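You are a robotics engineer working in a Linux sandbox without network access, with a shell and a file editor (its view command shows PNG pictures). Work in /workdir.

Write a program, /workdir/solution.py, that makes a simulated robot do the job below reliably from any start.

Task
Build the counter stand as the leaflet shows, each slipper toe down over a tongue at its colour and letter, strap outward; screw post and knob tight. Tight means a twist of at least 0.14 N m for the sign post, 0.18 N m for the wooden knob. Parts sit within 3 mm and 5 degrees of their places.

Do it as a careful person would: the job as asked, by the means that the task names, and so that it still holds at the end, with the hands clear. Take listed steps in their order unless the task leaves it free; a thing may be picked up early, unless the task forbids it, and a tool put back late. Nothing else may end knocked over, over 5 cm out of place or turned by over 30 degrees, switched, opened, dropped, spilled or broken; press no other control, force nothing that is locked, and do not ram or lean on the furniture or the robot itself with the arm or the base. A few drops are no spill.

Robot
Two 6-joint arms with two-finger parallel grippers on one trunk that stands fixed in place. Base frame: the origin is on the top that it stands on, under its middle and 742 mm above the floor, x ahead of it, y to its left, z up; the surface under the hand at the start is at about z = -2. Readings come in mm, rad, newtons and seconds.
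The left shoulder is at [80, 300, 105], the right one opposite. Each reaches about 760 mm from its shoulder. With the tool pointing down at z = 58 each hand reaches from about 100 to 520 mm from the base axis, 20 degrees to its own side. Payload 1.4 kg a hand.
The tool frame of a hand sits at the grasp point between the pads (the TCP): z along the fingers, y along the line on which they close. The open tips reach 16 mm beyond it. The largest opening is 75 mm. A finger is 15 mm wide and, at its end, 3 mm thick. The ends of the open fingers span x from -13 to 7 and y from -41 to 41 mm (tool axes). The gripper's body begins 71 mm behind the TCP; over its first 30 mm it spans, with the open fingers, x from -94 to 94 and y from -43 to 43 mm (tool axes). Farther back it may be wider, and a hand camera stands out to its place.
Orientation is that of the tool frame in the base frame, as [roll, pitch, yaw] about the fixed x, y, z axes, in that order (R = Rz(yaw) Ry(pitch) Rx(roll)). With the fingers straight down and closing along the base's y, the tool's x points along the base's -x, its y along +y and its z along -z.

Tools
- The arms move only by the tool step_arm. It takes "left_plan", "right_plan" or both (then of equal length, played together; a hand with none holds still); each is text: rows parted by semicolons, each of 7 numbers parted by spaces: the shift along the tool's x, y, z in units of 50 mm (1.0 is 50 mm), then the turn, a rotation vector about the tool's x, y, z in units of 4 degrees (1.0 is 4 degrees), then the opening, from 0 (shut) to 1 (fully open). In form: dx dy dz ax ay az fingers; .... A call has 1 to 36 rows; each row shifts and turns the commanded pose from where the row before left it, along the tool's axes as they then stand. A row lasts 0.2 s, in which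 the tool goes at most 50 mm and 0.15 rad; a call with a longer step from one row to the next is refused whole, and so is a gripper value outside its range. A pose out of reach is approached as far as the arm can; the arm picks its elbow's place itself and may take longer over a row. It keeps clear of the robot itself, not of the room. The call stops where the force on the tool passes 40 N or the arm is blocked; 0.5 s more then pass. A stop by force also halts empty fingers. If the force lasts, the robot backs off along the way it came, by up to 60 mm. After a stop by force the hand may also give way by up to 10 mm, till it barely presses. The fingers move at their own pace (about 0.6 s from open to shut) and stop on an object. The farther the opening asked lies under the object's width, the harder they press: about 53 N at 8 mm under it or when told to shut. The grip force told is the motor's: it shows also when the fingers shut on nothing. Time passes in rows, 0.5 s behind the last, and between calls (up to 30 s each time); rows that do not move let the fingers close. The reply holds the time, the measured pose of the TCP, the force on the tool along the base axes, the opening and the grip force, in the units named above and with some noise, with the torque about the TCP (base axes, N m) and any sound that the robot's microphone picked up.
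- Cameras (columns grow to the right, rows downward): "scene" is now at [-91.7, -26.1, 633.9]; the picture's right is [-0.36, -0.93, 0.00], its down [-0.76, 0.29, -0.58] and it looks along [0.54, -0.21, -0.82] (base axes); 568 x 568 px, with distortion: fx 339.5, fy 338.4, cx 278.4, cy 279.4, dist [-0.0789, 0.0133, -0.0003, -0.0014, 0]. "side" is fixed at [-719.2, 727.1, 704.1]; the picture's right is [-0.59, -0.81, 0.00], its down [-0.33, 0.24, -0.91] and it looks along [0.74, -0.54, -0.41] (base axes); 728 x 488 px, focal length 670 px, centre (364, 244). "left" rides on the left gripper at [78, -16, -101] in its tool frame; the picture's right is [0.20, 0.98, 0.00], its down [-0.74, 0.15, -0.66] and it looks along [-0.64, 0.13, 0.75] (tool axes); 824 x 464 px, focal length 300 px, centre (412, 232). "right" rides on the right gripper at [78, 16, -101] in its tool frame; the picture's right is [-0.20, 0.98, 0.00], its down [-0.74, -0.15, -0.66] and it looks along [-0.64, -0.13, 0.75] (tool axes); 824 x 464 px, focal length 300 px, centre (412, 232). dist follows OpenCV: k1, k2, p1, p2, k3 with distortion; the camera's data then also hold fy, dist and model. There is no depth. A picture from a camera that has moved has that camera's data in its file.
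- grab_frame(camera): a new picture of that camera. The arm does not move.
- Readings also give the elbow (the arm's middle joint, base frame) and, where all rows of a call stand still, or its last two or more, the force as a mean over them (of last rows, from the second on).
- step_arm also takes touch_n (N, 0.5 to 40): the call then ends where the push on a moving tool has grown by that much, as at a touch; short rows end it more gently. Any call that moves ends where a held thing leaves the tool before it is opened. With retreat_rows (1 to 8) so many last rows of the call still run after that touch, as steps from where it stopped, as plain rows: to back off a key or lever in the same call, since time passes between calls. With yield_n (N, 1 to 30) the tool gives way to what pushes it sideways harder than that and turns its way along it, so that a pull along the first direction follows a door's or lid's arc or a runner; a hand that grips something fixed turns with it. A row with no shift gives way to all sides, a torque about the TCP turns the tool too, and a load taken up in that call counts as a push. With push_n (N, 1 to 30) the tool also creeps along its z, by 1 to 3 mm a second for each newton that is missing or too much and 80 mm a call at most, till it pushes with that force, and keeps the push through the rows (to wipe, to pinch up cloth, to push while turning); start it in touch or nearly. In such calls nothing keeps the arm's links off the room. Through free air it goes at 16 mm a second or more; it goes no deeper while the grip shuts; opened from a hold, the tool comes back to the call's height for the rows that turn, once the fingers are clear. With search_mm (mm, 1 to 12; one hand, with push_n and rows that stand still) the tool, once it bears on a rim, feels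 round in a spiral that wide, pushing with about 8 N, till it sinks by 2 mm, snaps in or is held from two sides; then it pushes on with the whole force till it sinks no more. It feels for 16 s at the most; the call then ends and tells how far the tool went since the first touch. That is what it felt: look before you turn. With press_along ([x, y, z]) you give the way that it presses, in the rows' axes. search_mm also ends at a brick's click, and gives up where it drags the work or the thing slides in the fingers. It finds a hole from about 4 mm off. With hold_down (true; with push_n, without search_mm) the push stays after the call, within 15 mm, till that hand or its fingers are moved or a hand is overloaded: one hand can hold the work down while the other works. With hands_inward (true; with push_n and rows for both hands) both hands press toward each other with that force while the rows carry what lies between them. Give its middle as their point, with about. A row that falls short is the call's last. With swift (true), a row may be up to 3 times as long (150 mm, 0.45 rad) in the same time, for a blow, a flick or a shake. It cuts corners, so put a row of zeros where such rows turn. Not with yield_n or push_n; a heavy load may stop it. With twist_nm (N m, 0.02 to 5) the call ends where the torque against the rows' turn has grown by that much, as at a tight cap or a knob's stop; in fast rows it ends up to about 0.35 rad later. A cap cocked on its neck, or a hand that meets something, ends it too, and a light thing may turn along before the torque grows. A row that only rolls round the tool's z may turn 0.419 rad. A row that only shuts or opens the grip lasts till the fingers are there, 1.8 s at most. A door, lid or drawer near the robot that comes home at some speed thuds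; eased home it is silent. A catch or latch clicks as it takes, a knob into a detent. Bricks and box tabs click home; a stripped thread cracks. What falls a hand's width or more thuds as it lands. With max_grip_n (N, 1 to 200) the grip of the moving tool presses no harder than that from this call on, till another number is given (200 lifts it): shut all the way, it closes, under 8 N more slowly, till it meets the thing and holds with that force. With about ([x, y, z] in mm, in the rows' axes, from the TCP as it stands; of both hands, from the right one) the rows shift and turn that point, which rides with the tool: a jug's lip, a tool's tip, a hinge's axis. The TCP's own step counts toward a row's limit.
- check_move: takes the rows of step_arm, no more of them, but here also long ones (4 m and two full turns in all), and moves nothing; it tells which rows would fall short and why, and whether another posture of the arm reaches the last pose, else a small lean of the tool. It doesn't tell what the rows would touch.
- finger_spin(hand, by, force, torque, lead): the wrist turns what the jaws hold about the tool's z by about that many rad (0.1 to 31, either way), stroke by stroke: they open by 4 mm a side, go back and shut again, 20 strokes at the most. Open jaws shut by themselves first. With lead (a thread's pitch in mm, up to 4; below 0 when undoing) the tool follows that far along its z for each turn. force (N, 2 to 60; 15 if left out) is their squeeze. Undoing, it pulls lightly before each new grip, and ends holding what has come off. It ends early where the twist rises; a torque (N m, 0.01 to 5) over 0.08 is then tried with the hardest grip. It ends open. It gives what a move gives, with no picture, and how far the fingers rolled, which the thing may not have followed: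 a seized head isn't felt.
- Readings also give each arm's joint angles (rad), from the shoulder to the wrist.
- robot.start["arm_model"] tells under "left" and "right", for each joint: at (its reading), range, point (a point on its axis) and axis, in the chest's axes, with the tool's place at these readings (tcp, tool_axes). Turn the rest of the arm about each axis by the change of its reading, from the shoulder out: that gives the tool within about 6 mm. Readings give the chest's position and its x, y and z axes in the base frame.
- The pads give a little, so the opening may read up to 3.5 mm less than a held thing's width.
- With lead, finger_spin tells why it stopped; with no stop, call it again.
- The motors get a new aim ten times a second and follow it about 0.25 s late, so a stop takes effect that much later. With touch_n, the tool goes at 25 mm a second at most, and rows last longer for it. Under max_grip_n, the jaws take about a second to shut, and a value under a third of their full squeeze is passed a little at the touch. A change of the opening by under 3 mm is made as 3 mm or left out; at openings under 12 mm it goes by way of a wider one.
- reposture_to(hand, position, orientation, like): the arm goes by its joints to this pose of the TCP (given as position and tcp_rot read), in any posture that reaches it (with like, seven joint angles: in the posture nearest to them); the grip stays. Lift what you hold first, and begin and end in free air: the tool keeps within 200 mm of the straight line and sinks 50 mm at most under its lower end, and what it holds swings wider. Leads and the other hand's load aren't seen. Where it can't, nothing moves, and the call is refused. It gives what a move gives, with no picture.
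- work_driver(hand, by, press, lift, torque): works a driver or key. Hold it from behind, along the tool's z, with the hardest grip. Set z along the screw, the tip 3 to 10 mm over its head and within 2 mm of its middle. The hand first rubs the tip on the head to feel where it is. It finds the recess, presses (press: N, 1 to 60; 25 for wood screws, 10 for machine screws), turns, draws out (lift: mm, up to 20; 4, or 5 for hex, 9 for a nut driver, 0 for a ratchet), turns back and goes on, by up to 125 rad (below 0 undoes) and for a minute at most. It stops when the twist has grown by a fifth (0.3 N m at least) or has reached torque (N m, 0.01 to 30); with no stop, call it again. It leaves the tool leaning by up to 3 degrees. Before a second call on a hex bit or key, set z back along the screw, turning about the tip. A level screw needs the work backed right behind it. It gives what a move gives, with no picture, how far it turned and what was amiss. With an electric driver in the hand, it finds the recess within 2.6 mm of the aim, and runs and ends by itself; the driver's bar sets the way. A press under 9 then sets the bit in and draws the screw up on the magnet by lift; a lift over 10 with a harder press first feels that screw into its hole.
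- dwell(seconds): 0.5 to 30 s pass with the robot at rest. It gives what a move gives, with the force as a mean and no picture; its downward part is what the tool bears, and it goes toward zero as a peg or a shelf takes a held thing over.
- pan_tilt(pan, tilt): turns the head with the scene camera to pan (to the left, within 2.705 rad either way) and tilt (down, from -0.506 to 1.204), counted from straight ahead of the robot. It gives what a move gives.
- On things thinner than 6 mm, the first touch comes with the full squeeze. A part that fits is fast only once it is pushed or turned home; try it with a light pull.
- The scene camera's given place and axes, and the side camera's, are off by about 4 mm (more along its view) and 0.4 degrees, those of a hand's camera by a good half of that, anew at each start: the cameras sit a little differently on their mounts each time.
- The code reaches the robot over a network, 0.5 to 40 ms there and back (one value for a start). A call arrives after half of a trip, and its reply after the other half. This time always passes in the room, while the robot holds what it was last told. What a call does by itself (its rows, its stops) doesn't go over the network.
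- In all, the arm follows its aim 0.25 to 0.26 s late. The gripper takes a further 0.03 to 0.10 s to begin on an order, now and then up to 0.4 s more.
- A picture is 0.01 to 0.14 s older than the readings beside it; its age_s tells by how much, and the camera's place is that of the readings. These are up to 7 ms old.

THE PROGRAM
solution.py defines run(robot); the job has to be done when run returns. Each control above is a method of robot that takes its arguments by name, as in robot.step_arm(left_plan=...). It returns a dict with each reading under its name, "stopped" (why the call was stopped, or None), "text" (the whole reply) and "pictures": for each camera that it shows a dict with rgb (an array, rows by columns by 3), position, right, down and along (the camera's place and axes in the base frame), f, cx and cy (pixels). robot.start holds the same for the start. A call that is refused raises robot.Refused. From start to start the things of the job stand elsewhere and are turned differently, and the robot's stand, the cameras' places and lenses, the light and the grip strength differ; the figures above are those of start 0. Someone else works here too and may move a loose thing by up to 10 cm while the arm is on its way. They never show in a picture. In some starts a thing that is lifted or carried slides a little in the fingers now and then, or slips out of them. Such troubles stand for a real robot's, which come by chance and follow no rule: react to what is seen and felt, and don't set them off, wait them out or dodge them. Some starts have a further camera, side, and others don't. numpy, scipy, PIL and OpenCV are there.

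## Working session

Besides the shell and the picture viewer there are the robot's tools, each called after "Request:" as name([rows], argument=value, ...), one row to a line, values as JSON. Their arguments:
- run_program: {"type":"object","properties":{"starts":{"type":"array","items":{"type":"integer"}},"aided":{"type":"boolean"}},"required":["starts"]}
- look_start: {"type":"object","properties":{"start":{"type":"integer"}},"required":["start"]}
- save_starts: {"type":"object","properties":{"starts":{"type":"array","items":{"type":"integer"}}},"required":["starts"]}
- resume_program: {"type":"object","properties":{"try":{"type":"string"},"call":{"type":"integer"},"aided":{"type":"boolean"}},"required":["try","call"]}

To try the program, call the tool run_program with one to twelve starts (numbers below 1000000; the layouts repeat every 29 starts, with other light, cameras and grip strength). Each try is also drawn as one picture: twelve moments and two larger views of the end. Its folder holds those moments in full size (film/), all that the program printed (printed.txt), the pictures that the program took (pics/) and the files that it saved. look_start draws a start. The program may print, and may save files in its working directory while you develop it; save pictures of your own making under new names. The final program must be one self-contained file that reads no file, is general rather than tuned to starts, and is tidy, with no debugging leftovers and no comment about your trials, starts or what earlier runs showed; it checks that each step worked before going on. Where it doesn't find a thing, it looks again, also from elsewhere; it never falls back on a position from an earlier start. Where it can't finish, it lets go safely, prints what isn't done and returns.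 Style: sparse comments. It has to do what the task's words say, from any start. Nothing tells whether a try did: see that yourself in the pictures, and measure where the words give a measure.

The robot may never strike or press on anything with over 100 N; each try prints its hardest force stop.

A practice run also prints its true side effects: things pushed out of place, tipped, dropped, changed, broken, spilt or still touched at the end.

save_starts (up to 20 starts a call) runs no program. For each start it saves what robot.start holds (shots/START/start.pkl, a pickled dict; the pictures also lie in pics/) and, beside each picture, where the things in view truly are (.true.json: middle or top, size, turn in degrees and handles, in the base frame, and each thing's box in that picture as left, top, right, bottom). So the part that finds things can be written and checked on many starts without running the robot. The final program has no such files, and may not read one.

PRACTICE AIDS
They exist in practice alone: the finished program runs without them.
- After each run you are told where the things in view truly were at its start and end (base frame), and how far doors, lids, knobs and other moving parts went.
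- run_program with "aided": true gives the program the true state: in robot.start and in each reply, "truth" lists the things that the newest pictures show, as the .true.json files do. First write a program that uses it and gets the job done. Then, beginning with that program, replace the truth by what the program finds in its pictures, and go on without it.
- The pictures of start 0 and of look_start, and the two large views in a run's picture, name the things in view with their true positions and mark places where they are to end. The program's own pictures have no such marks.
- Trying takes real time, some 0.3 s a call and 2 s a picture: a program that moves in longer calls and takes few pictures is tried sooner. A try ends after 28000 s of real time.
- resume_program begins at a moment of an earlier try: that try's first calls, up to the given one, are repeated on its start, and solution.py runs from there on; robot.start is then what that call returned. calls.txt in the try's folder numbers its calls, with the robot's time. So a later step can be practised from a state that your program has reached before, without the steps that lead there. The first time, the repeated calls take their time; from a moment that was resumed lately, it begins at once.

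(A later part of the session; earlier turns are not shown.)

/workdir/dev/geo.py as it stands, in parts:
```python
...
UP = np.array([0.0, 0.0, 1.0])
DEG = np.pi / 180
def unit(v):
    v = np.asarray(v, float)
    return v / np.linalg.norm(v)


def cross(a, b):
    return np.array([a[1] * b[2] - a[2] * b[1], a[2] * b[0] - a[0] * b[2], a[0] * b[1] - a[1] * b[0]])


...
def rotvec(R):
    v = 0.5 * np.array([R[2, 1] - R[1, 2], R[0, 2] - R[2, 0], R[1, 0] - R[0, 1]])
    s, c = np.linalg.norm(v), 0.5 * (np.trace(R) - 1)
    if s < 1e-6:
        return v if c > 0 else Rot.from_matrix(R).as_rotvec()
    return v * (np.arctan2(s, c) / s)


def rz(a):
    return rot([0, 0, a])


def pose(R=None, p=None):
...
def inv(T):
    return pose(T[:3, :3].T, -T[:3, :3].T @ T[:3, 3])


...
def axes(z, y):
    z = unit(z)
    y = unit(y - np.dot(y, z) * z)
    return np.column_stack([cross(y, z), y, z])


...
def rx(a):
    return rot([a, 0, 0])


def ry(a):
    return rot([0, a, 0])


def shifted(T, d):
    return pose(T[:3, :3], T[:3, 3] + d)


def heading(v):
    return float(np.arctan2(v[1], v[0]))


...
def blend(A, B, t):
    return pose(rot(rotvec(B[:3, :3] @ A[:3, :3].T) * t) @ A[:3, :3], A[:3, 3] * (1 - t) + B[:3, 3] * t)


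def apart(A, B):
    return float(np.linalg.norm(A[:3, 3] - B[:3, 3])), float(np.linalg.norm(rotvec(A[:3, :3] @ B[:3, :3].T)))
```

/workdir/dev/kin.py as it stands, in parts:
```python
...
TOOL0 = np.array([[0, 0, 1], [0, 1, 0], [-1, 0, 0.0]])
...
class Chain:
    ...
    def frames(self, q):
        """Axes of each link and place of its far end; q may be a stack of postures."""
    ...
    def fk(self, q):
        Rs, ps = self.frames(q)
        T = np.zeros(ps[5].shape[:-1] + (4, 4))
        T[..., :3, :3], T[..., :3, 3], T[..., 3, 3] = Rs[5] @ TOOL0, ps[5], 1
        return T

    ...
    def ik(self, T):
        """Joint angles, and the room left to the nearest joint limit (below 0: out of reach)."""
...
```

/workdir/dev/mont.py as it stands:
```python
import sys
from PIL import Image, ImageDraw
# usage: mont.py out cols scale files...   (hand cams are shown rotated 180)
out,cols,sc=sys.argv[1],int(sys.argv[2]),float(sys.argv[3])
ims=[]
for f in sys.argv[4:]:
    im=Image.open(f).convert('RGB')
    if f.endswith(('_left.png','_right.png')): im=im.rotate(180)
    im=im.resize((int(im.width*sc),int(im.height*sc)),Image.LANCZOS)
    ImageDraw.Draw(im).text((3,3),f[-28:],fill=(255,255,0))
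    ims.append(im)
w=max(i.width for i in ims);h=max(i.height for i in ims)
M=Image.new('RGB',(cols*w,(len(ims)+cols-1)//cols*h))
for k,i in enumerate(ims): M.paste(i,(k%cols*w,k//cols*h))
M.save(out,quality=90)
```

Request:
run_program(starts=[17], aided=true)

```text
start 17: the program ran to its end; ended at 42 s after 34 calls; force stops 0; side effects: none; picture: runs/004_start17/film.png
truly, at the start (base frame, mm): stand base middle [360.0, 161.0, 19.0], turned -87.0 degrees; small orange right-foot slipper middle [377.0, -216.0, 23.0], turned 1.0 degrees; small orange left-foot slipper middle [425.0, 523.0, 23.0], turned 177.0 degrees; small purple right-foot slipper middle [199.0, 616.0, 23.0], turned -166.0 degrees; small purple left-foot slipper middle [553.0, -189.0, 23.0], turned 83.0 degrees; small teal right-foot slipper middle [225.0, -189.0, 23.0], turned -15.0 degrees; small teal left-foot slipper middle [324.0, 559.0, 23.0], turned 180.0 degrees; wooden tongue middle [215.0, 359.0, 66.0], turned -90.0 degrees; wooden tongue middle [249.0, 360.0, 66.0], turned -90.0 degrees; wooden tongue middle [289.0, 360.0, 66.0], turned -90.0 degrees; wooden tongue middle [335.0, 360.0, 66.0], turned -90.0 degrees; wooden tongue middle [375.0, 361.0, 66.0], turned -90.0 degrees; wooden tongue middle [409.0, 361.0, 66.0], turned -90.0 degrees; stand sign middle [133.0, -37.0, 24.0], turned 38.0 degrees; sign post middle [552.0, -5.0, 139.0], turned -70.0 degrees; wooden knob middle [387.0, -59.0, 13.0], turned 43.0 degrees
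truly, at the end (base frame, mm): stand base middle [360.0, 161.0, 19.0], turned -87.0 degrees; small orange right-foot slipper middle [431.0, -213.0, 23.0], turned 3.0 degrees; small orange left-foot slipper middle [425.0, 523.0, 23.0], turned 177.0 degrees; small purple right-foot slipper middle [199.0, 616.0, 23.0], turned -166.0 degrees; small purple left-foot slipper middle [553.0, -189.0, 23.0], turned 83.0 degrees; small teal right-foot slipper middle [225.0, -189.0, 23.0], turned -15.0 degrees; small teal left-foot slipper middle [324.0, 559.0, 23.0], turned 180.0 degrees; wooden tongue middle [215.0, 359.0, 66.0], turned -90.0 degrees; wooden tongue middle [249.0, 360.0, 66.0], turned -90.0 degrees; wooden tongue middle [289.0, 360.0, 66.0], turned -90.0 degrees; wooden tongue middle [335.0, 360.0, 66.0], turned -90.0 degrees; wooden tongue middle [375.0, 361.0, 66.0], turned -90.0 degrees; wooden tongue middle [409.0, 361.0, 66.0], turned -90.0 degrees; stand sign middle [129.0, -40.0, 24.0], turned 39.0 degrees; sign post middle [552.0, -5.0, 139.0], turned -70.0 degrees; wooden knob middle [387.0, -59.0, 13.0], turned 43.0 degrees
1.6 left None [-0.02 -0.01  1.32  1.31  0.01 -0.02] [ 3.1 10.3 12.6  6.6 -7.3  2. ] [-0.4, 0.0, -1.5]
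3.1 right None [ 0.02 -0.01  1.32  1.31 -0.01  0.02] [ -0.8  12.  -17.4  18.    2.5  -1.1] [3.8, -0.6, 3.0]
4.6 right None [ 0.21  0.19  1.54  1.23  0.01 -0.05] [-4.8 -8.3 -8.2  9.9 -2.2  5.4] [1.2, -0.4, 3.0]
6.4 right None [ 0.59  0.26  1.8   0.55  0.01 -0.01] [ -1.6  -8.6 -13.1  13.2  -4.2  -7.1] [0.4, -0.2, 2.5]
unreachable [ 1.24 -0.05  1.32  1.61 -0.01  0.02]
8.7 right None [1.24 0.51 1.42 1.38 0.   0.01] [ -1.6 -11.6   9.5 -11.5   5.4  -6.4] [-0.6, -3.3, -0.3]
10.7 right None [ 1.24 -0.06  1.95  0.95  0.17 -0.48] [-2.5 15.6 -9.1  8.2 -9.3  3.5] [1.5, 3.9, 1.9]
13.4 right None [ 0.45 -0.    1.28  0.99  0.06 -0.05] [ 5.6 -3.6  1.1 -4.7  4.1 -8.1] [-3.5, -1.0, -5.0]
15.2 right None [ 0.51  0.14  1.67 -0.06  0.02 -0.  ] [ -3.  -11.9  -8.   13.    9.6 -10.1] [-0.8, -1.3, 1.5]
unreachable [ 0.51  0.8   0.24  1.23  0.01 -0.01]
16.7 right None [ 0.37  0.13  1.36  0.79  0.12 -0.1 ] [ 3.3 -1.6  8.2 -7.7 -8.2  6.7] [-3.3, -0.5, -3.8]
18.6 right None [ 0.51  0.24  2.02 -0.16  0.02 -0.01] [ -3.6  -8.  -13.5  11.8   9.5  -6.1] [0.7, 0.2, 3.2]
21.2 right None [-0.05 -0.06  1.55  0.77  0.04 -0.03] [  6.6   9.3  20.7 -21.7 -12.1   5. ] [-0.4, 0.8, -2.7]
22.7 left None [-0.39  0.12  1.37  1.48  0.01 -0.04] [  5.8 -10.5  -7.2  -8.9  -7.2  13.3] [0.7, 0.3, 1.7]
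24.3 left None [-0.39  0.1   1.87  0.83  0.01 -0.04] [ 5.5  8.2 -7.6  9.1 -9.3  3.6] [2.7, -2.3, 1.8]
26.1 left None [-0.4  -0.21  1.64  1.36  0.02 -0.05] [  5.6   8.2  11.   -9.6 -11.1  11.3] [-0.6, 1.4, -3.2]
28.2 left None [-0.67 -0.47  1.95  0.45 -0.02  0.01] [  3.3   6.  -11.6  19.2  -3.9  -8.3] [2.1, -0.4, 2.3]
31.3 right None [ 0.88 -1.3   2.69  0.    0.17  0.03] [-19.4   6.4 -11.2  15.4  11.6  -3.4] [-1.1, 1.0, 3.5]
34.5 left None [-0.9  -0.56  2.15  0.33  0.19  1.5 ] [-0.2  5.3 -2.5  6.4 -2.6 -8.5] [2.1, -2.1, 1.9]
39.9 left None [-0.45 -0.55  2.15  0.33 -0.23 -1.48] [-3.2  4.4 -1.4  1.7  5.7 12. ] [-1.4, -1.1, -2.9]
41.4 left None [-0.45 -0.55  2.15  0.33 -0.23 -1.48] [-3.6  4.5 -2.   2.3  5.7 10.9] [0.8, -1.8, 0.0]
42.3 left None [-0.45 -0.55  2.15  0.33 -0.23 -1.48] [-3.6  4.5 -2.   2.3  5.7 10.9] [0.4, -1.4, 0.2]
```

```bash
cd /workdir; ls runs/004_start17/pics/*.png | tail -n +5 | tr '\n' ' '; python3 dev/mont.py v/a.jpg 2 1 $(ls runs/004_start17/pics/*.png | tail -n +5 | head -8);  python3 dev/mont.py v/b.jpg 2 1 $(ls runs/004_start17/pics/*.png | tail -n +13)
```

```text
runs/004_start17/pics/004_right.png runs/004_start17/pics/007_right.png runs/004_start17/pics/009_right.png runs/004_start17/pics/011_right.png runs/004_start17/pics/015_right.png runs/004_start17/pics/019_right.png runs/004_start17/pics/022_left.png runs/004_start17/pics/025_left.png runs/004_start17/pics/027_left.png runs/004_start17/pics/031_right.png runs/004_start17/pics/033_right.png runs/004_start17/pics/036_right.png runs/004_start17/pics/039_right.png runs/004_start17/pics/040_left.png 
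```

View /workdir/v/a.jpg

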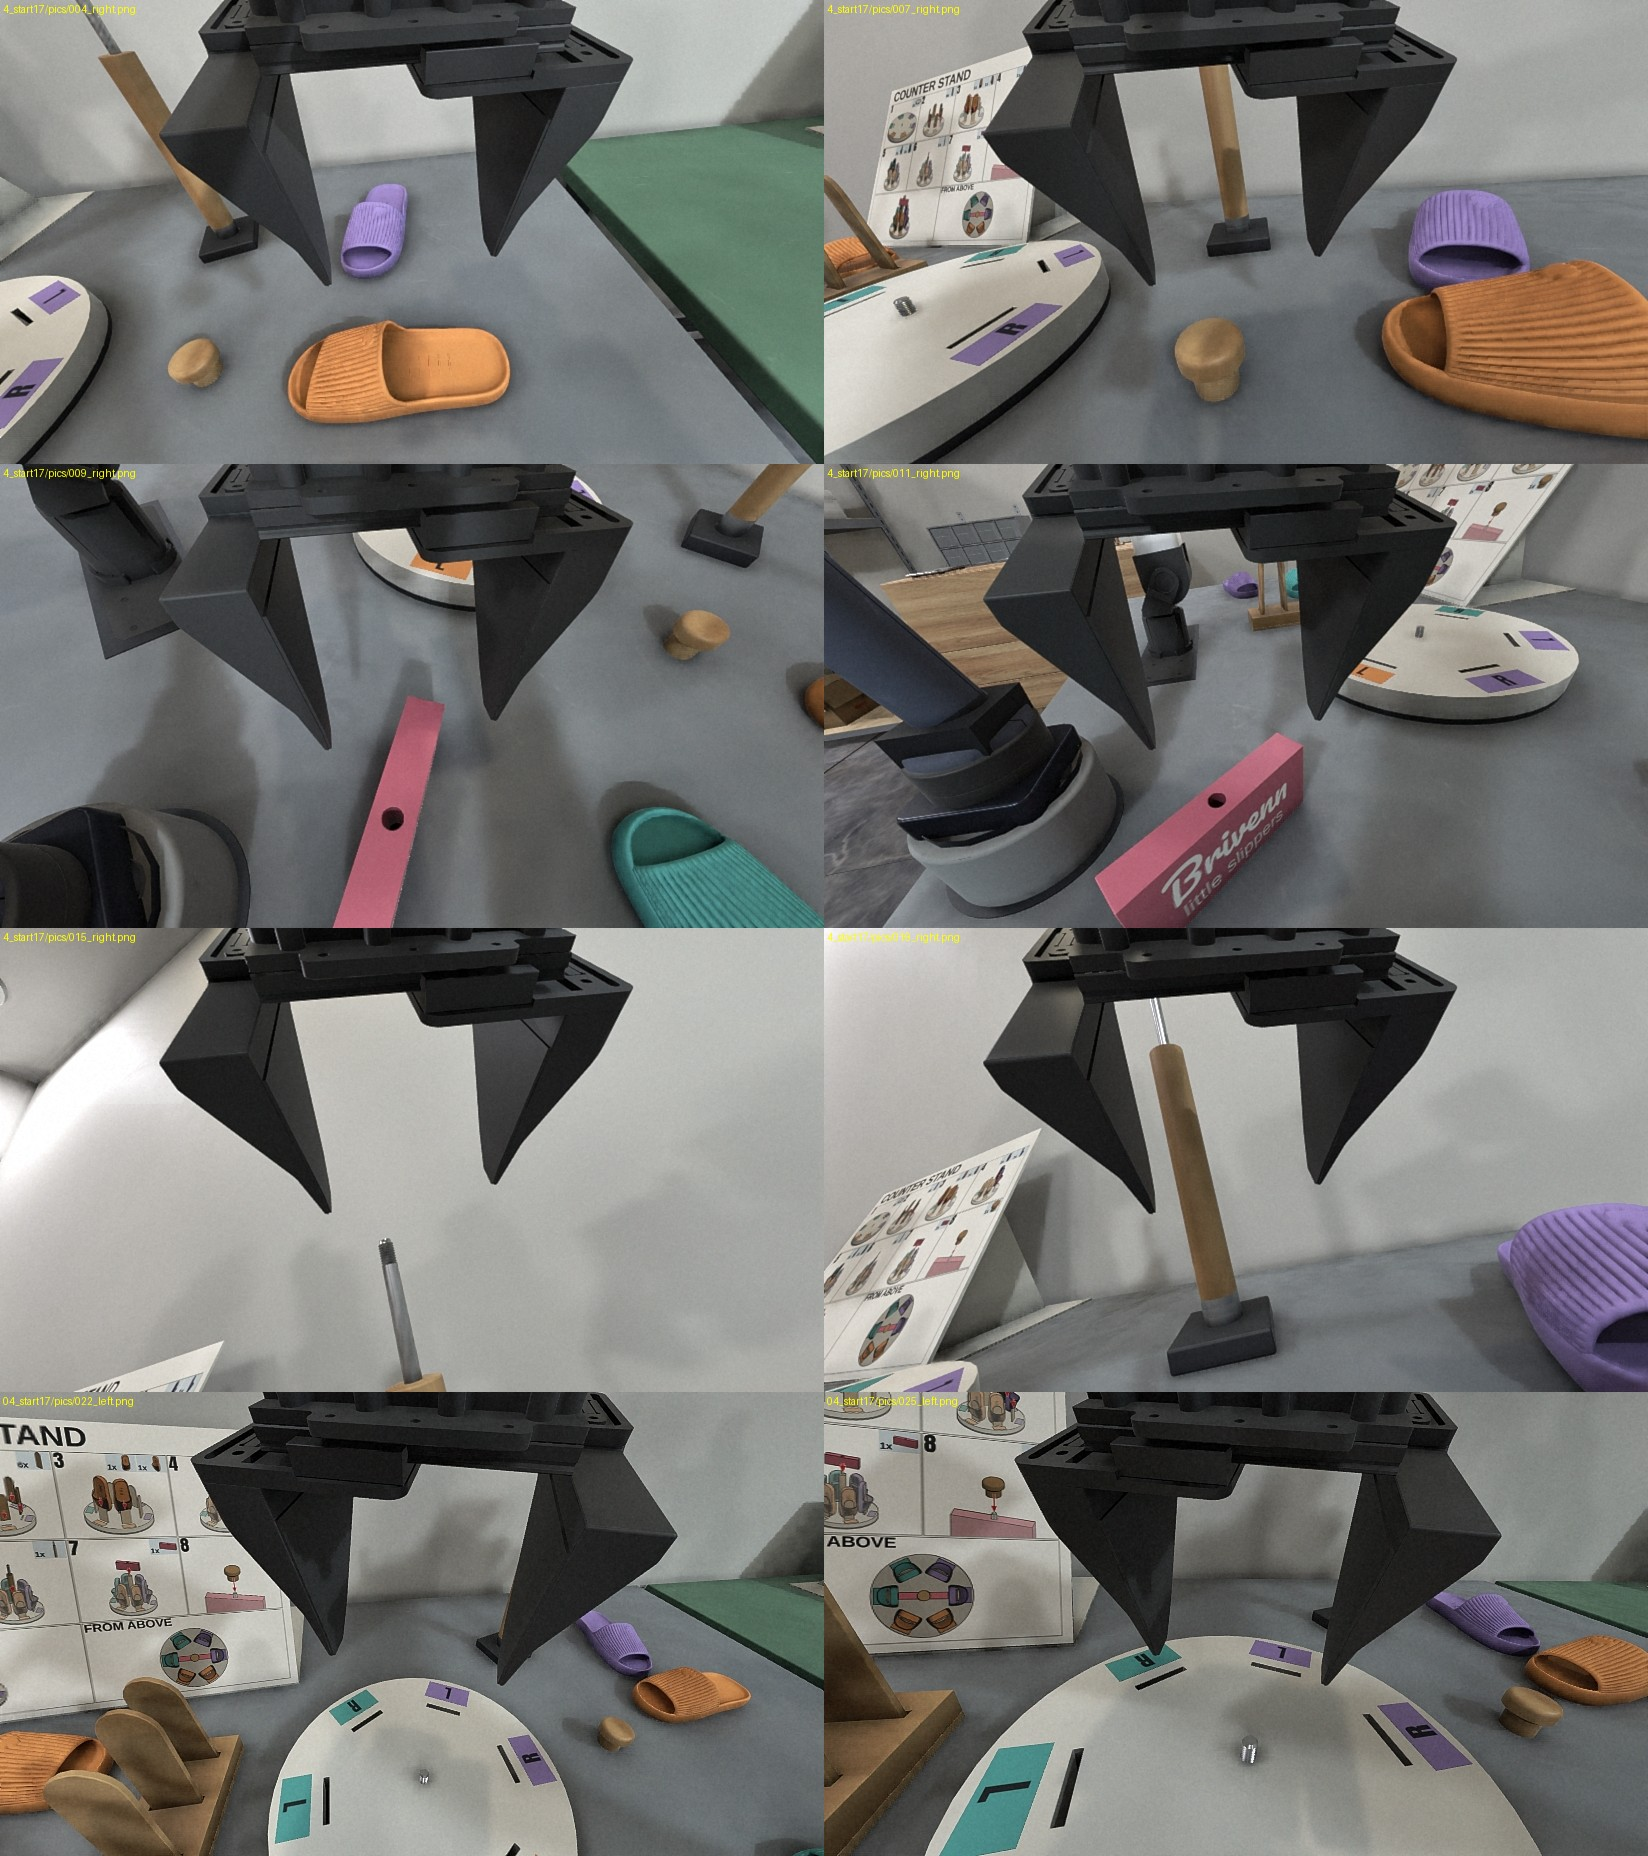

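View /workdir/v/b.jpg

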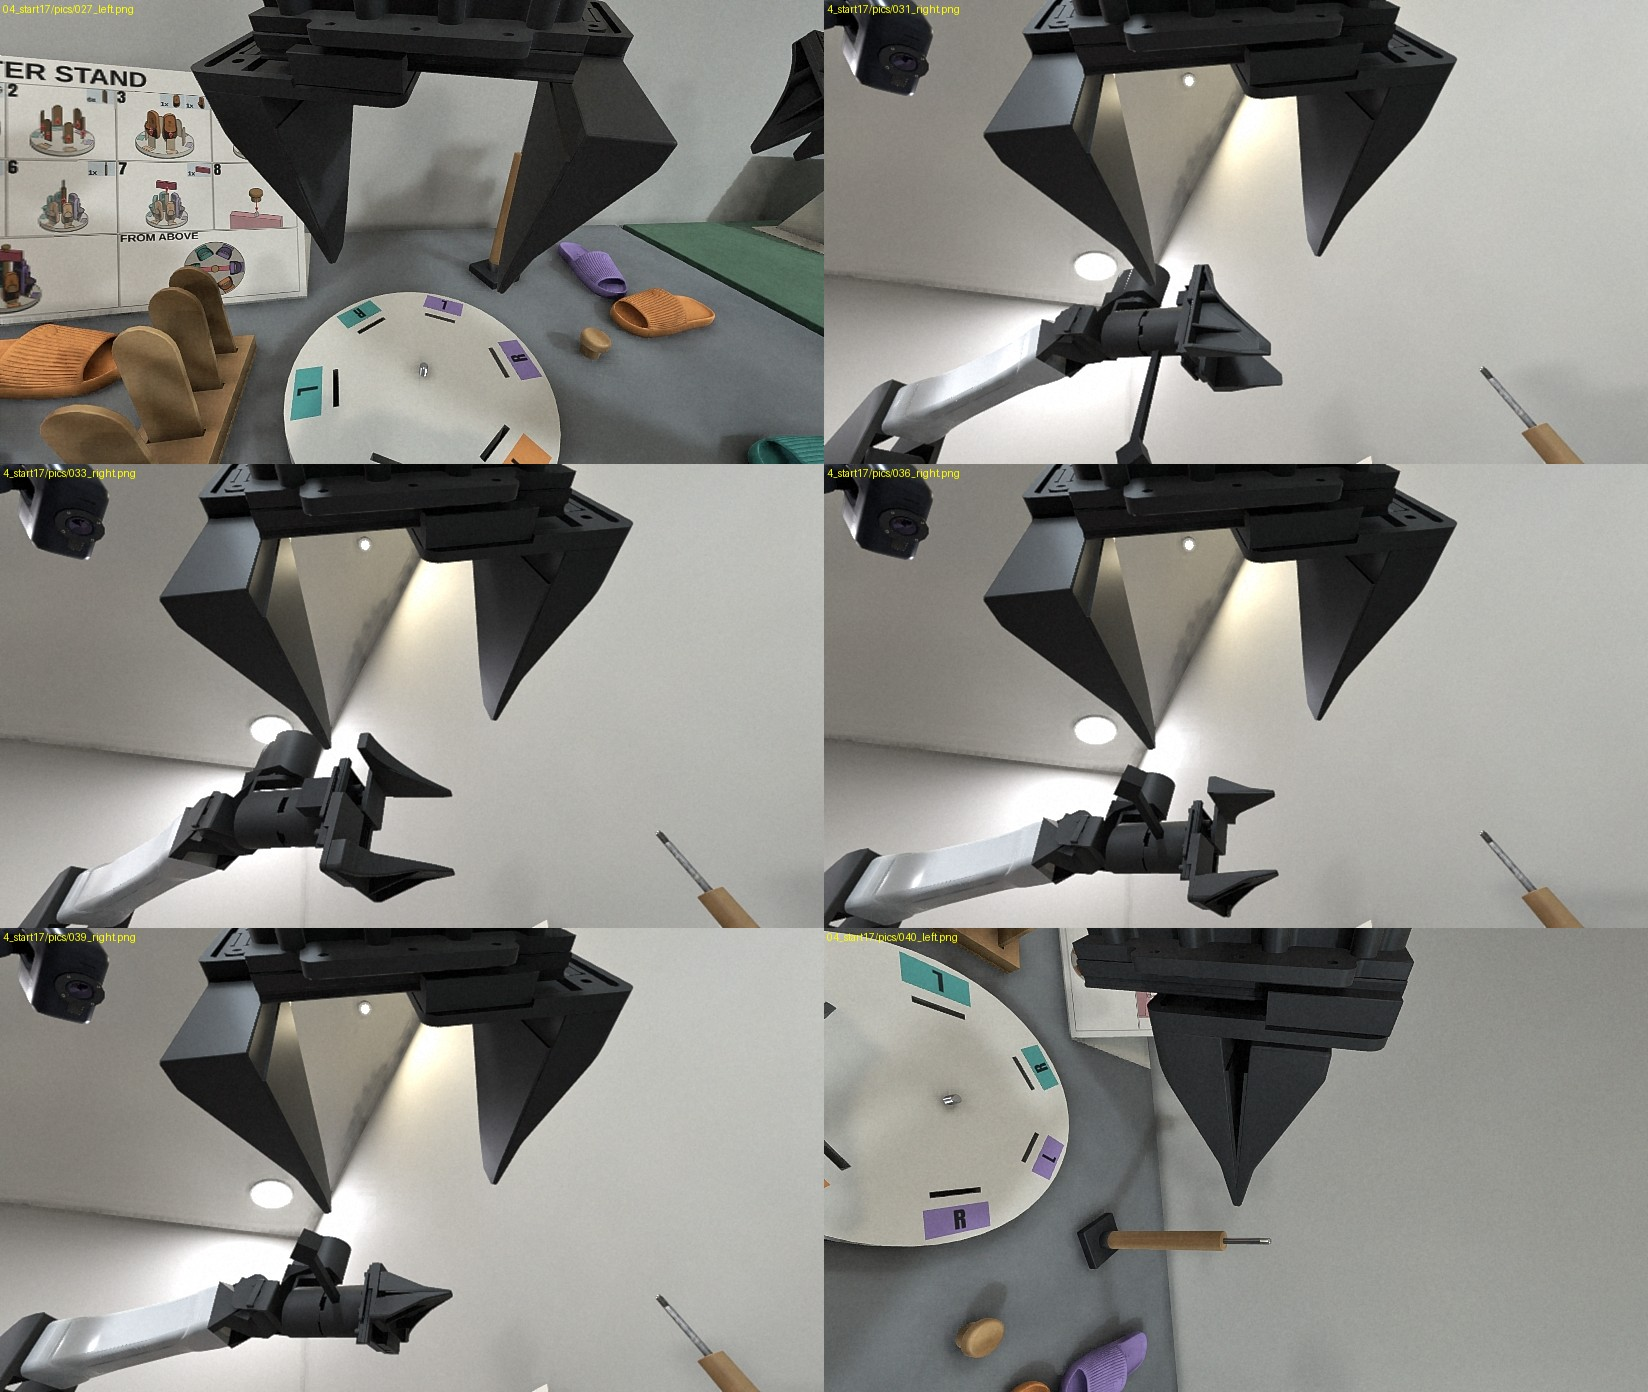

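```bash
cd /workdir; python3 -c "
from PIL import Image
def c(f,b,s): 
    im=Image.open(f).convert('RGB').rotate(180).crop(b); return im.resize((int(im.width*s),int(im.height*s)),Image.BICUBIC)
ims=[c('runs/003_start0/pics/017_left.png',(0,300,180,464),3),c('shots/3/pics/000_left.png',(360,130,460,230),5),c('runs/004_start17/pics/025_left.png',(35,150,160,255),4),c('runs/003_start0/pics/008_left.png',(150,330,460,464),3),c('shots/7/pics/000_left.png',(420,120,520,220),5)]
M=Image.new('RGB',(1540,1000))
for i,p in zip(ims,[(0,0),(540,0),(1040,0),(0,500),(940,500)]): M.paste(i,p)
M.save('v/a.jpg',quality=92)
"
```

```text
(no output)
```

View /workdir/v/a.jpg

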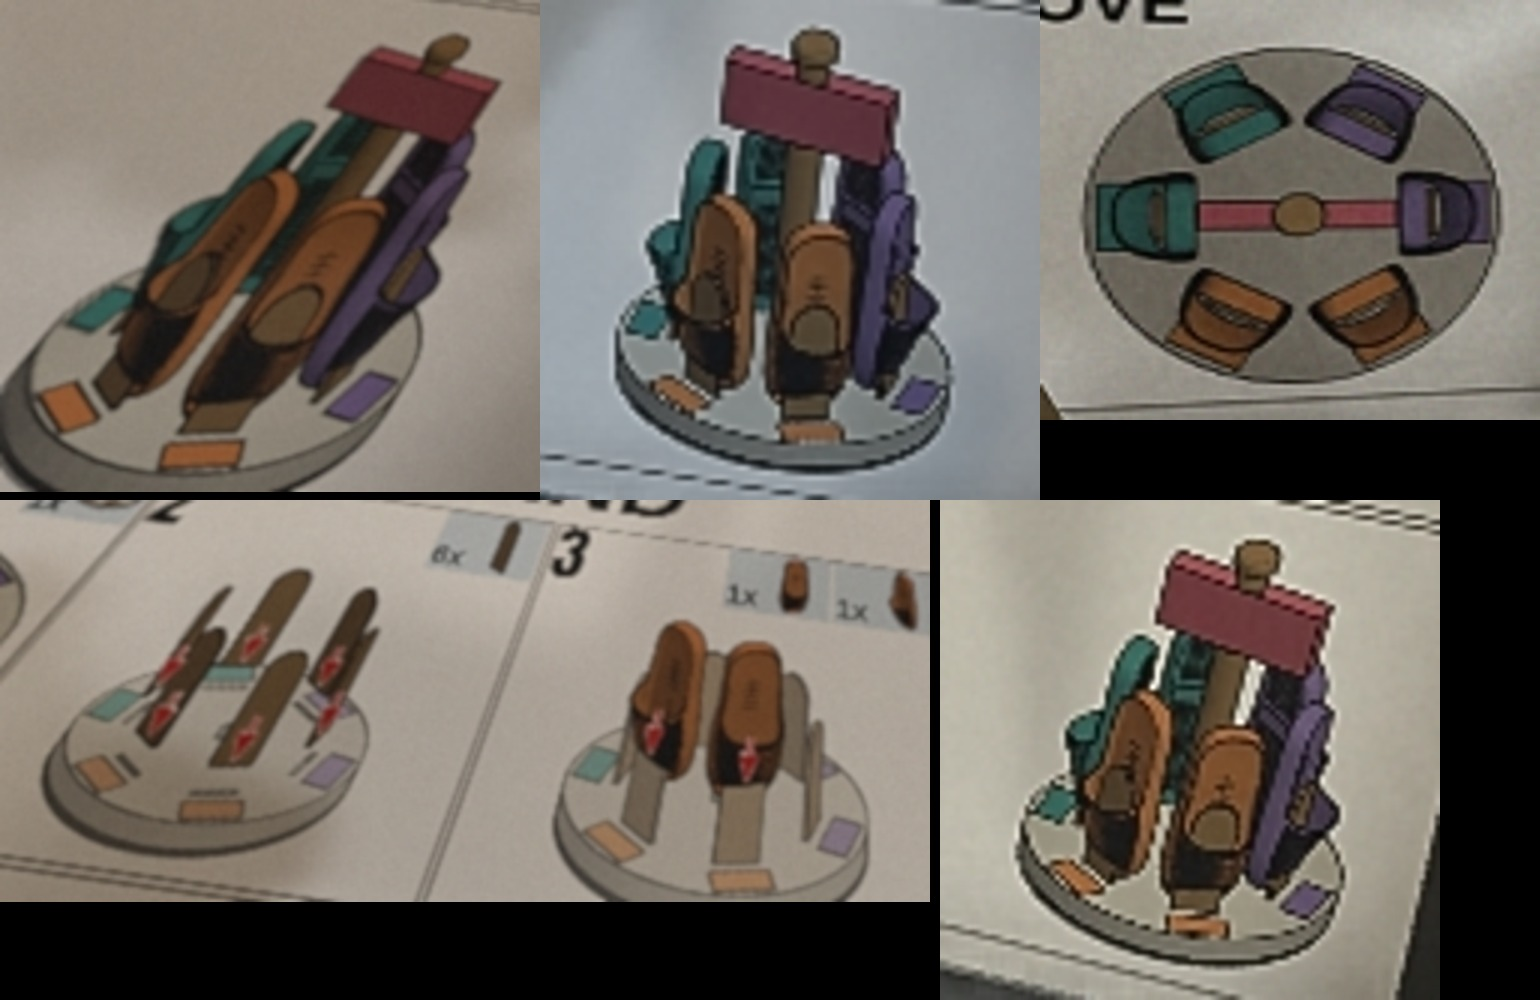

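```bash
cd /workdir
cat > dev/plan.py <<'E'
# Collision model and path search. The arm is a set of balls; things are boxes and upright drums.

def balls(a, b, r, n, r2=None):
    return np.column_stack([np.linspace(a, b, n), np.linspace(r, r if r2 is None else r2, n)])


def box(T, half):
    return T, np.array(half, float), False


def drum(T, radius, z0, z1):
    return T @ pose(p=[0, 0, (z0 + z1) / 2]), np.array([radius, radius, (z1 - z0) / 2]), True


def solid_distance(solid, P):
    T, half, round_ = solid
    d = np.abs((P - T[:3, 3]) @ T[:3, :3])
    if round_:
        d = np.stack([np.hypot(d[..., 0], d[..., 1]) - half[0], d[..., 2] - half[2]], -1)
    else:
        d = d - half
    out = np.maximum(d, 0)
    return np.sqrt((out * out).sum(-1)) + np.minimum(d.max(-1), 0)


ARM_BALLS = {
    1: balls([0, 0, -220], [0, 0, 0], 45, 6, 55),
    2: np.vstack([balls([-200, 0, 0], [-170, 0, 0], 50, 2), balls([-130, 0, 0], [0, 0, 0], 38, 5, 42)]),
    3: np.array([[-35, 0, 35, 34], [0, 0, 65, 42], [0, 0, 0, 38]], float),
}


def hand_balls(gap):
    parts = [balls([-44, 0, -140], [-44, 0, -105], 38, 2), balls([-44, -40, -88], [-44, 40, -88], 30, 4),
             balls([0, 0, -112], [60, 0, -104], 14, 4, 20), [[78, 0, -101, 34]]]
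    for s in (-1, 1):
        y = s * gap / 2
        parts += [balls([-3, y + 2 * s, 10], [-8, y + 6 * s, -14], 7, 4, 12),
                  balls([-10, y + 9 * s, -30], [-16, y + 14 * s, -62], 14, 3, 20),
                  balls([-26, y + 9 * s, -30], [-66, y + 14 * s, -66], 14, 3, 22)]
    return np.vstack(parts)


def arm_balls(chain, q, hand):
    Rs, ps = chain.frames(q)
    parts = [(Rs[j], ps[j], b) for j, b in ARM_BALLS.items()] + [(Rs[5] @ TOOL0, ps[5], hand)]
    P = np.concatenate([b[:, :3] @ np.swapaxes(R, -1, -2) + p[..., None, :] for R, p, b in parts], -2)
    return P, np.concatenate([b[:, 3] for _, _, b in parts])


class Space:
    """What one arm, with what it holds, has to keep clear of."""

    def __init__(self, chain, hand, solids, other, floor):
        self.chain, self.hand, self.solids, self.other, self.floor = chain, hand, solids, other, floor
        self.column = drum(pose(p=chain.foot), 62, -20, 150)

    def clearance(self, q, cap=60.0):
        P, r = arm_balls(self.chain, np.atleast_2d(q), self.hand)
        d = np.minimum(P[..., 2] - self.floor - r, cap)
        flat, radii, best = P.reshape(-1, 3), np.tile(r, len(P)), d.reshape(-1)
        for solid in self.solids:
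            off = flat - solid[0][:3, 3]
            near = np.flatnonzero(np.einsum("ij,ij->i", off, off) < (np.linalg.norm(solid[1]) + radii + cap) ** 2)
            if len(near):
                best[near] = np.minimum(best[near], solid_distance(solid, flat[near]) - radii[near])
        d = best.reshape(d.shape).min(1)
        n = len(self.hand)
        d = np.minimum(d, (solid_distance(self.column, P[:, -n:]) - r[-n:]).min(1))
        own = np.linalg.norm(P[:, -n:, None] - P[:, None, :5], axis=-1) - r[-n:, None] - r[:5]
        Q, s = self.other
        gaps = np.sqrt(np.maximum((P * P).sum(-1)[..., None] - 2 * P @ Q.T + (Q * Q).sum(-1), 0)) - r[:, None] - s
        return np.minimum(d, np.minimum(own.min((1, 2)) + 10, gaps.min((1, 2)) - 10))

    def free(self, a, b, margin, ends):
        q = np.linspace(a, b, int(travel(a, b) / 9) + 2)
        need = np.full(len(q), float(margin))
        for end, has in ends:
            need = np.minimum(need, has - 1 + 0.12 * travel(q, end))
        return all((self.clearance(q[k::4], margin + 1) >= need[k::4]).all() for k in range(min(4, len(q))))

    def path(self, a, b, margin, rounds=500):
        ends = [(q, self.clearance(q)[0]) for q in (a, b)]
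        if self.free(a, b, margin, ends):
            return [a, b]
        rng = np.random.default_rng(0)
        trees = [([a], [-1]), ([b], [-1])]
        lo = np.maximum(np.minimum(a, b) - [0.7, 0.9, 0.9, 1.0, 0.7, 0.7], self.chain.lo + 0.03)
        hi = np.minimum(np.maximum(a, b) + [0.7, 0.3, 0.7, 0.7, 0.7, 0.7], self.chain.hi - 0.03)

        def grow(tree, goal, steps):
            nodes, parents = tree
            k = int(np.argmin(travel(np.array(nodes), goal)))
            for _ in range(steps):
                far = travel(nodes[k], goal)
                q = nodes[k] + (goal - nodes[k]) * min(1, 90 / max(far, 1e-6))
                if self.chain.ik(self.chain.fk(q))[1] < 0 or not self.free(nodes[k], q, margin, ends):
                    break
                nodes.append(q)
                parents.append(k)
                k = len(nodes) - 1
                if far <= 90:
                    return k, True
            return k, False

        def branch(tree, k):
            return [] if k < 0 else branch(tree, tree[1][k]) + [tree[0][k]]

        for i in range(rounds):
            one, two = trees[i % 2], trees[1 - i % 2]
            k, _ = grow(one, rng.uniform(lo, hi), 3)
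            m, met = grow(two, one[0][k], 40)
            if met:
                way = branch(one, k) + branch(two, m)[::-1]
                return self.shorten(way[::-1] if i % 2 else way, margin, ends)
        return None

    def shorten(self, way, margin, ends):
        out, i = [way[0]], 0
        while i < len(way) - 1:
            i = next((j for j in range(len(way) - 1, i + 1, -1) if self.free(way[i], way[j], margin, ends)), i + 1)
            out.append(way[i])
        return out


def travel(a, b):
    return np.linalg.norm((a - b) * [480, 450, 380, 240, 180, 110], axis=-1)
E
cat > dev/tlib.py <<'E'

import pickle
class A0:
    def __init__(s, robot, name):
        s.robot, s.name, s.c = robot, name, Chain(name)
        s.read(robot.start); s.qc = s.q.copy(); s.g = 1; s.hist=[]
    def read(s, r):
        s.r = r
        s.T = pose(Rot.from_euler('xyz', r[s.name + '_tcp_rot']).as_matrix(), r[s.name + '_position'])
        s.q = s.c.ik(s.T)[0]
    def rows(s, Ts, **kw):
        rows = []
        for a, b in zip(Ts, Ts[1:]):
            d = inv(a) @ b
            rows.append(' '.join('%.6f' % x for x in [*(d[:3, 3] / 50), *(rotvec(d[:3, :3]) / DEG / 4), s.g]))
        rows.append('0 0 0 0 0 0 %f' % s.g)
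        for i in range(0, len(rows), 36):
            s.read(s.robot.step_arm(**{s.name + '_plan': ';'.join(rows[i:i + 36])}, **kw))
            if s.r['stopped']: print('STOP', s.r['stopped']); break
    def way(s, way, **kw):
        Ts = [s.c.fk(s.qc)]
        for q in way:
            n = 1
            while True:
                T = s.c.fk(np.linspace(s.qc, q, n + 1))
                if all(apart(a, b)[0] < 40 and apart(a, b)[1] < .14 for a, b in zip(T, T[1:])): break
                n += 1
            Ts += list(T[1:]); s.qc = np.array(q, float); s.hist.append(s.qc)
        s.rows(Ts, **kw)
    def line(s, T, step=20, **kw):
        A = s.c.fk(s.qc); d, a = apart(A, T); n = int(max(d / step, a / .14)) + 1
        s.rows([blend(A, T, i / n) for i in range(n + 1)], **kw); s.qc = s.c.ik(T)[0]
CAM = {'left': pose(axes([-.64, .13, .75], np.array([-.74, .15, -.66])), [78, -16, -101]),
       'right': pose(axes([-.64, -.13, .75], np.array([-.74, -.15, -.66])), [78, 16, -101])}
def tool(p, yaw, pitch, roll=0):
    return pose(rz(yaw * DEG) @ ry(pitch * DEG) @ rx(roll * DEG) @ TOOL0, p)
def tsolids(truth):
    S = [box(pose(rz(t['yaw'] * DEG), t['centre']), np.array(t['size']) / 2) for t in truth]
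    o = [t for t in truth if 'orange left' in t['name']][0]['centre']
    S += [box(pose(p=[o[0] + 230, o[1] + 20, 150]), [130, 260, 160]), box(pose(p=[850, 0, 500]), [80, 2000, 600]), drum(pose(), 70, -10, 200), drum(pose(p=[-50, 0, 0]), 70, 200, 800)]
    return S
E
cat > dev/t3.py <<'E'

def run(robot):
    L, R = A0(robot, 'left'), A0(robot, 'right')
    tr = robot.start['truth']; S = tsolids(tr)
    B = np.array([t for t in tr if t['name'] == 'stand base'][0]['centre']) + [0, 0, 8]
    log = []
    def snap(c, tag):
        r = robot.grab_frame(camera=c)
        a = L if c == 'left' else R
        log.append(dict(tag=tag, cam=c, pic=r['pictures'][c], ql=L.q, qr=R.q, q=a.q, qc=a.qc, hist=list(a.hist), truth=r.get('truth'), gap=a.r[a.name + '_finger_gap'], r={k: v for k, v in a.r.items() if k not in ('truth', 'pictures')}))
    def space(a):
        o = R if a is L else L
        return Space(a.c, hand_balls(75 * a.g), S, arm_balls(o.c, o.q, hand_balls(75)), 0)
    def to(a, q):
        w = space(a).path(a.qc, np.array(q, float), 25)
        if w is None: print('no path'); return False
        a.way(w[1:]); return True
    snap('left', 'open'); snap('right', 'open')
    park = lambda a: [-a.c.side * 1.0, -0.9, 1.6, 1.0, 0, 0]
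    for a in (L, R): a.line(shifted(a.c.fk(a.qc), [0, 0, 40]))
    for a in (L, R): to(a, park(a))
    for g in (1, .66, .33, 0):
        for a in (L, R):
            a.g = g; a.way([a.qc] * 3); snap(a.name, 'gap')
    for pan in (-.8, 0, .8):
        robot.pan_tilt(pan=pan, tilt=.95); snap('scene', 'scene')
    rng = np.random.default_rng(1)
    for a in (L, R):
        sp = space(a); n = 0
        while n < 30:
            q = rng.uniform(a.c.lo + .1, a.c.hi - .1, (5000, 6)); T = a.c.fk(q) @ CAM[a.name]
            p = np.einsum('nji,nj->ni', T[:, :3, :3], B - T[:, :3, 3]); d = np.linalg.norm(p, axis=1)
            u, v = 300 * p[:, 0] / p[:, 2], 300 * p[:, 1] / p[:, 2]
            ok = (p[:, 2] > 0) & (d < 380) & (T[:, 2, 3] - B[2] > .55 * d) & (abs(u) < 250) & (v > -150) & (v < 20) & (a.c.ik(a.c.fk(q))[1] > .1) & (abs(a.c.ik(a.c.fk(q))[0] - q).max(1) < 1e-6)
            for c in q[ok]:
                if n < 30 and sp.clearance(c)[0] > 35 and to(a, c):
                    snap(a.name, 'cal'); n += 1
                    if n % 5 == 0:
                        for sg in (1, -1):
                            a.way([c + sg * .04, c]); snap(a.name, 'back')
        to(a, park(a))
    a = L if B[1] > 0 else R
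    d = unit((B - a.c.foot) * [1, 1, 0]); t = cross(UP, d); yaw = heading(d) / DEG
    P = B - 110 * d
    to(a, a.c.ik(tool(P + [0, 0, 60], yaw, 88))[0])
    def rep(tag):
        r = robot.grab_frame(camera='scene'); b = [t for t in r['truth'] if t['name'] == 'stand base'][0]
        print(tag, a.T[:3, 3], a.r[a.name + '_contact_force'], b['centre'], b['yaw'])
    a.line(tool(P + [0, 0, -14], yaw, 88), 5); rep('down')
    a.line(tool(P + 25 * t + [0, 0, -14], yaw, 88), 3); rep('side')
    a.line(tool(P + 25 * t + [0, 0, 30], yaw, 88), 5); rep('up')
    a.line(tool(P - 45 * d + [0, 0, 30], yaw, 88)); a.line(tool(P - 45 * d + [0, 0, 2], yaw, 88)); rep('behind')
    for k in (25, 15, 5, -5):
        a.line(tool(P - k * d + [0, 0, 2], yaw, 88), 3); rep('push')
    pickle.dump(log, open('log.pkl', 'wb'))
E
cat dev/geo.py dev/kin.py dev/plan.py dev/tlib.py dev/t3.py > solution.py
```

```text
(no output)
```

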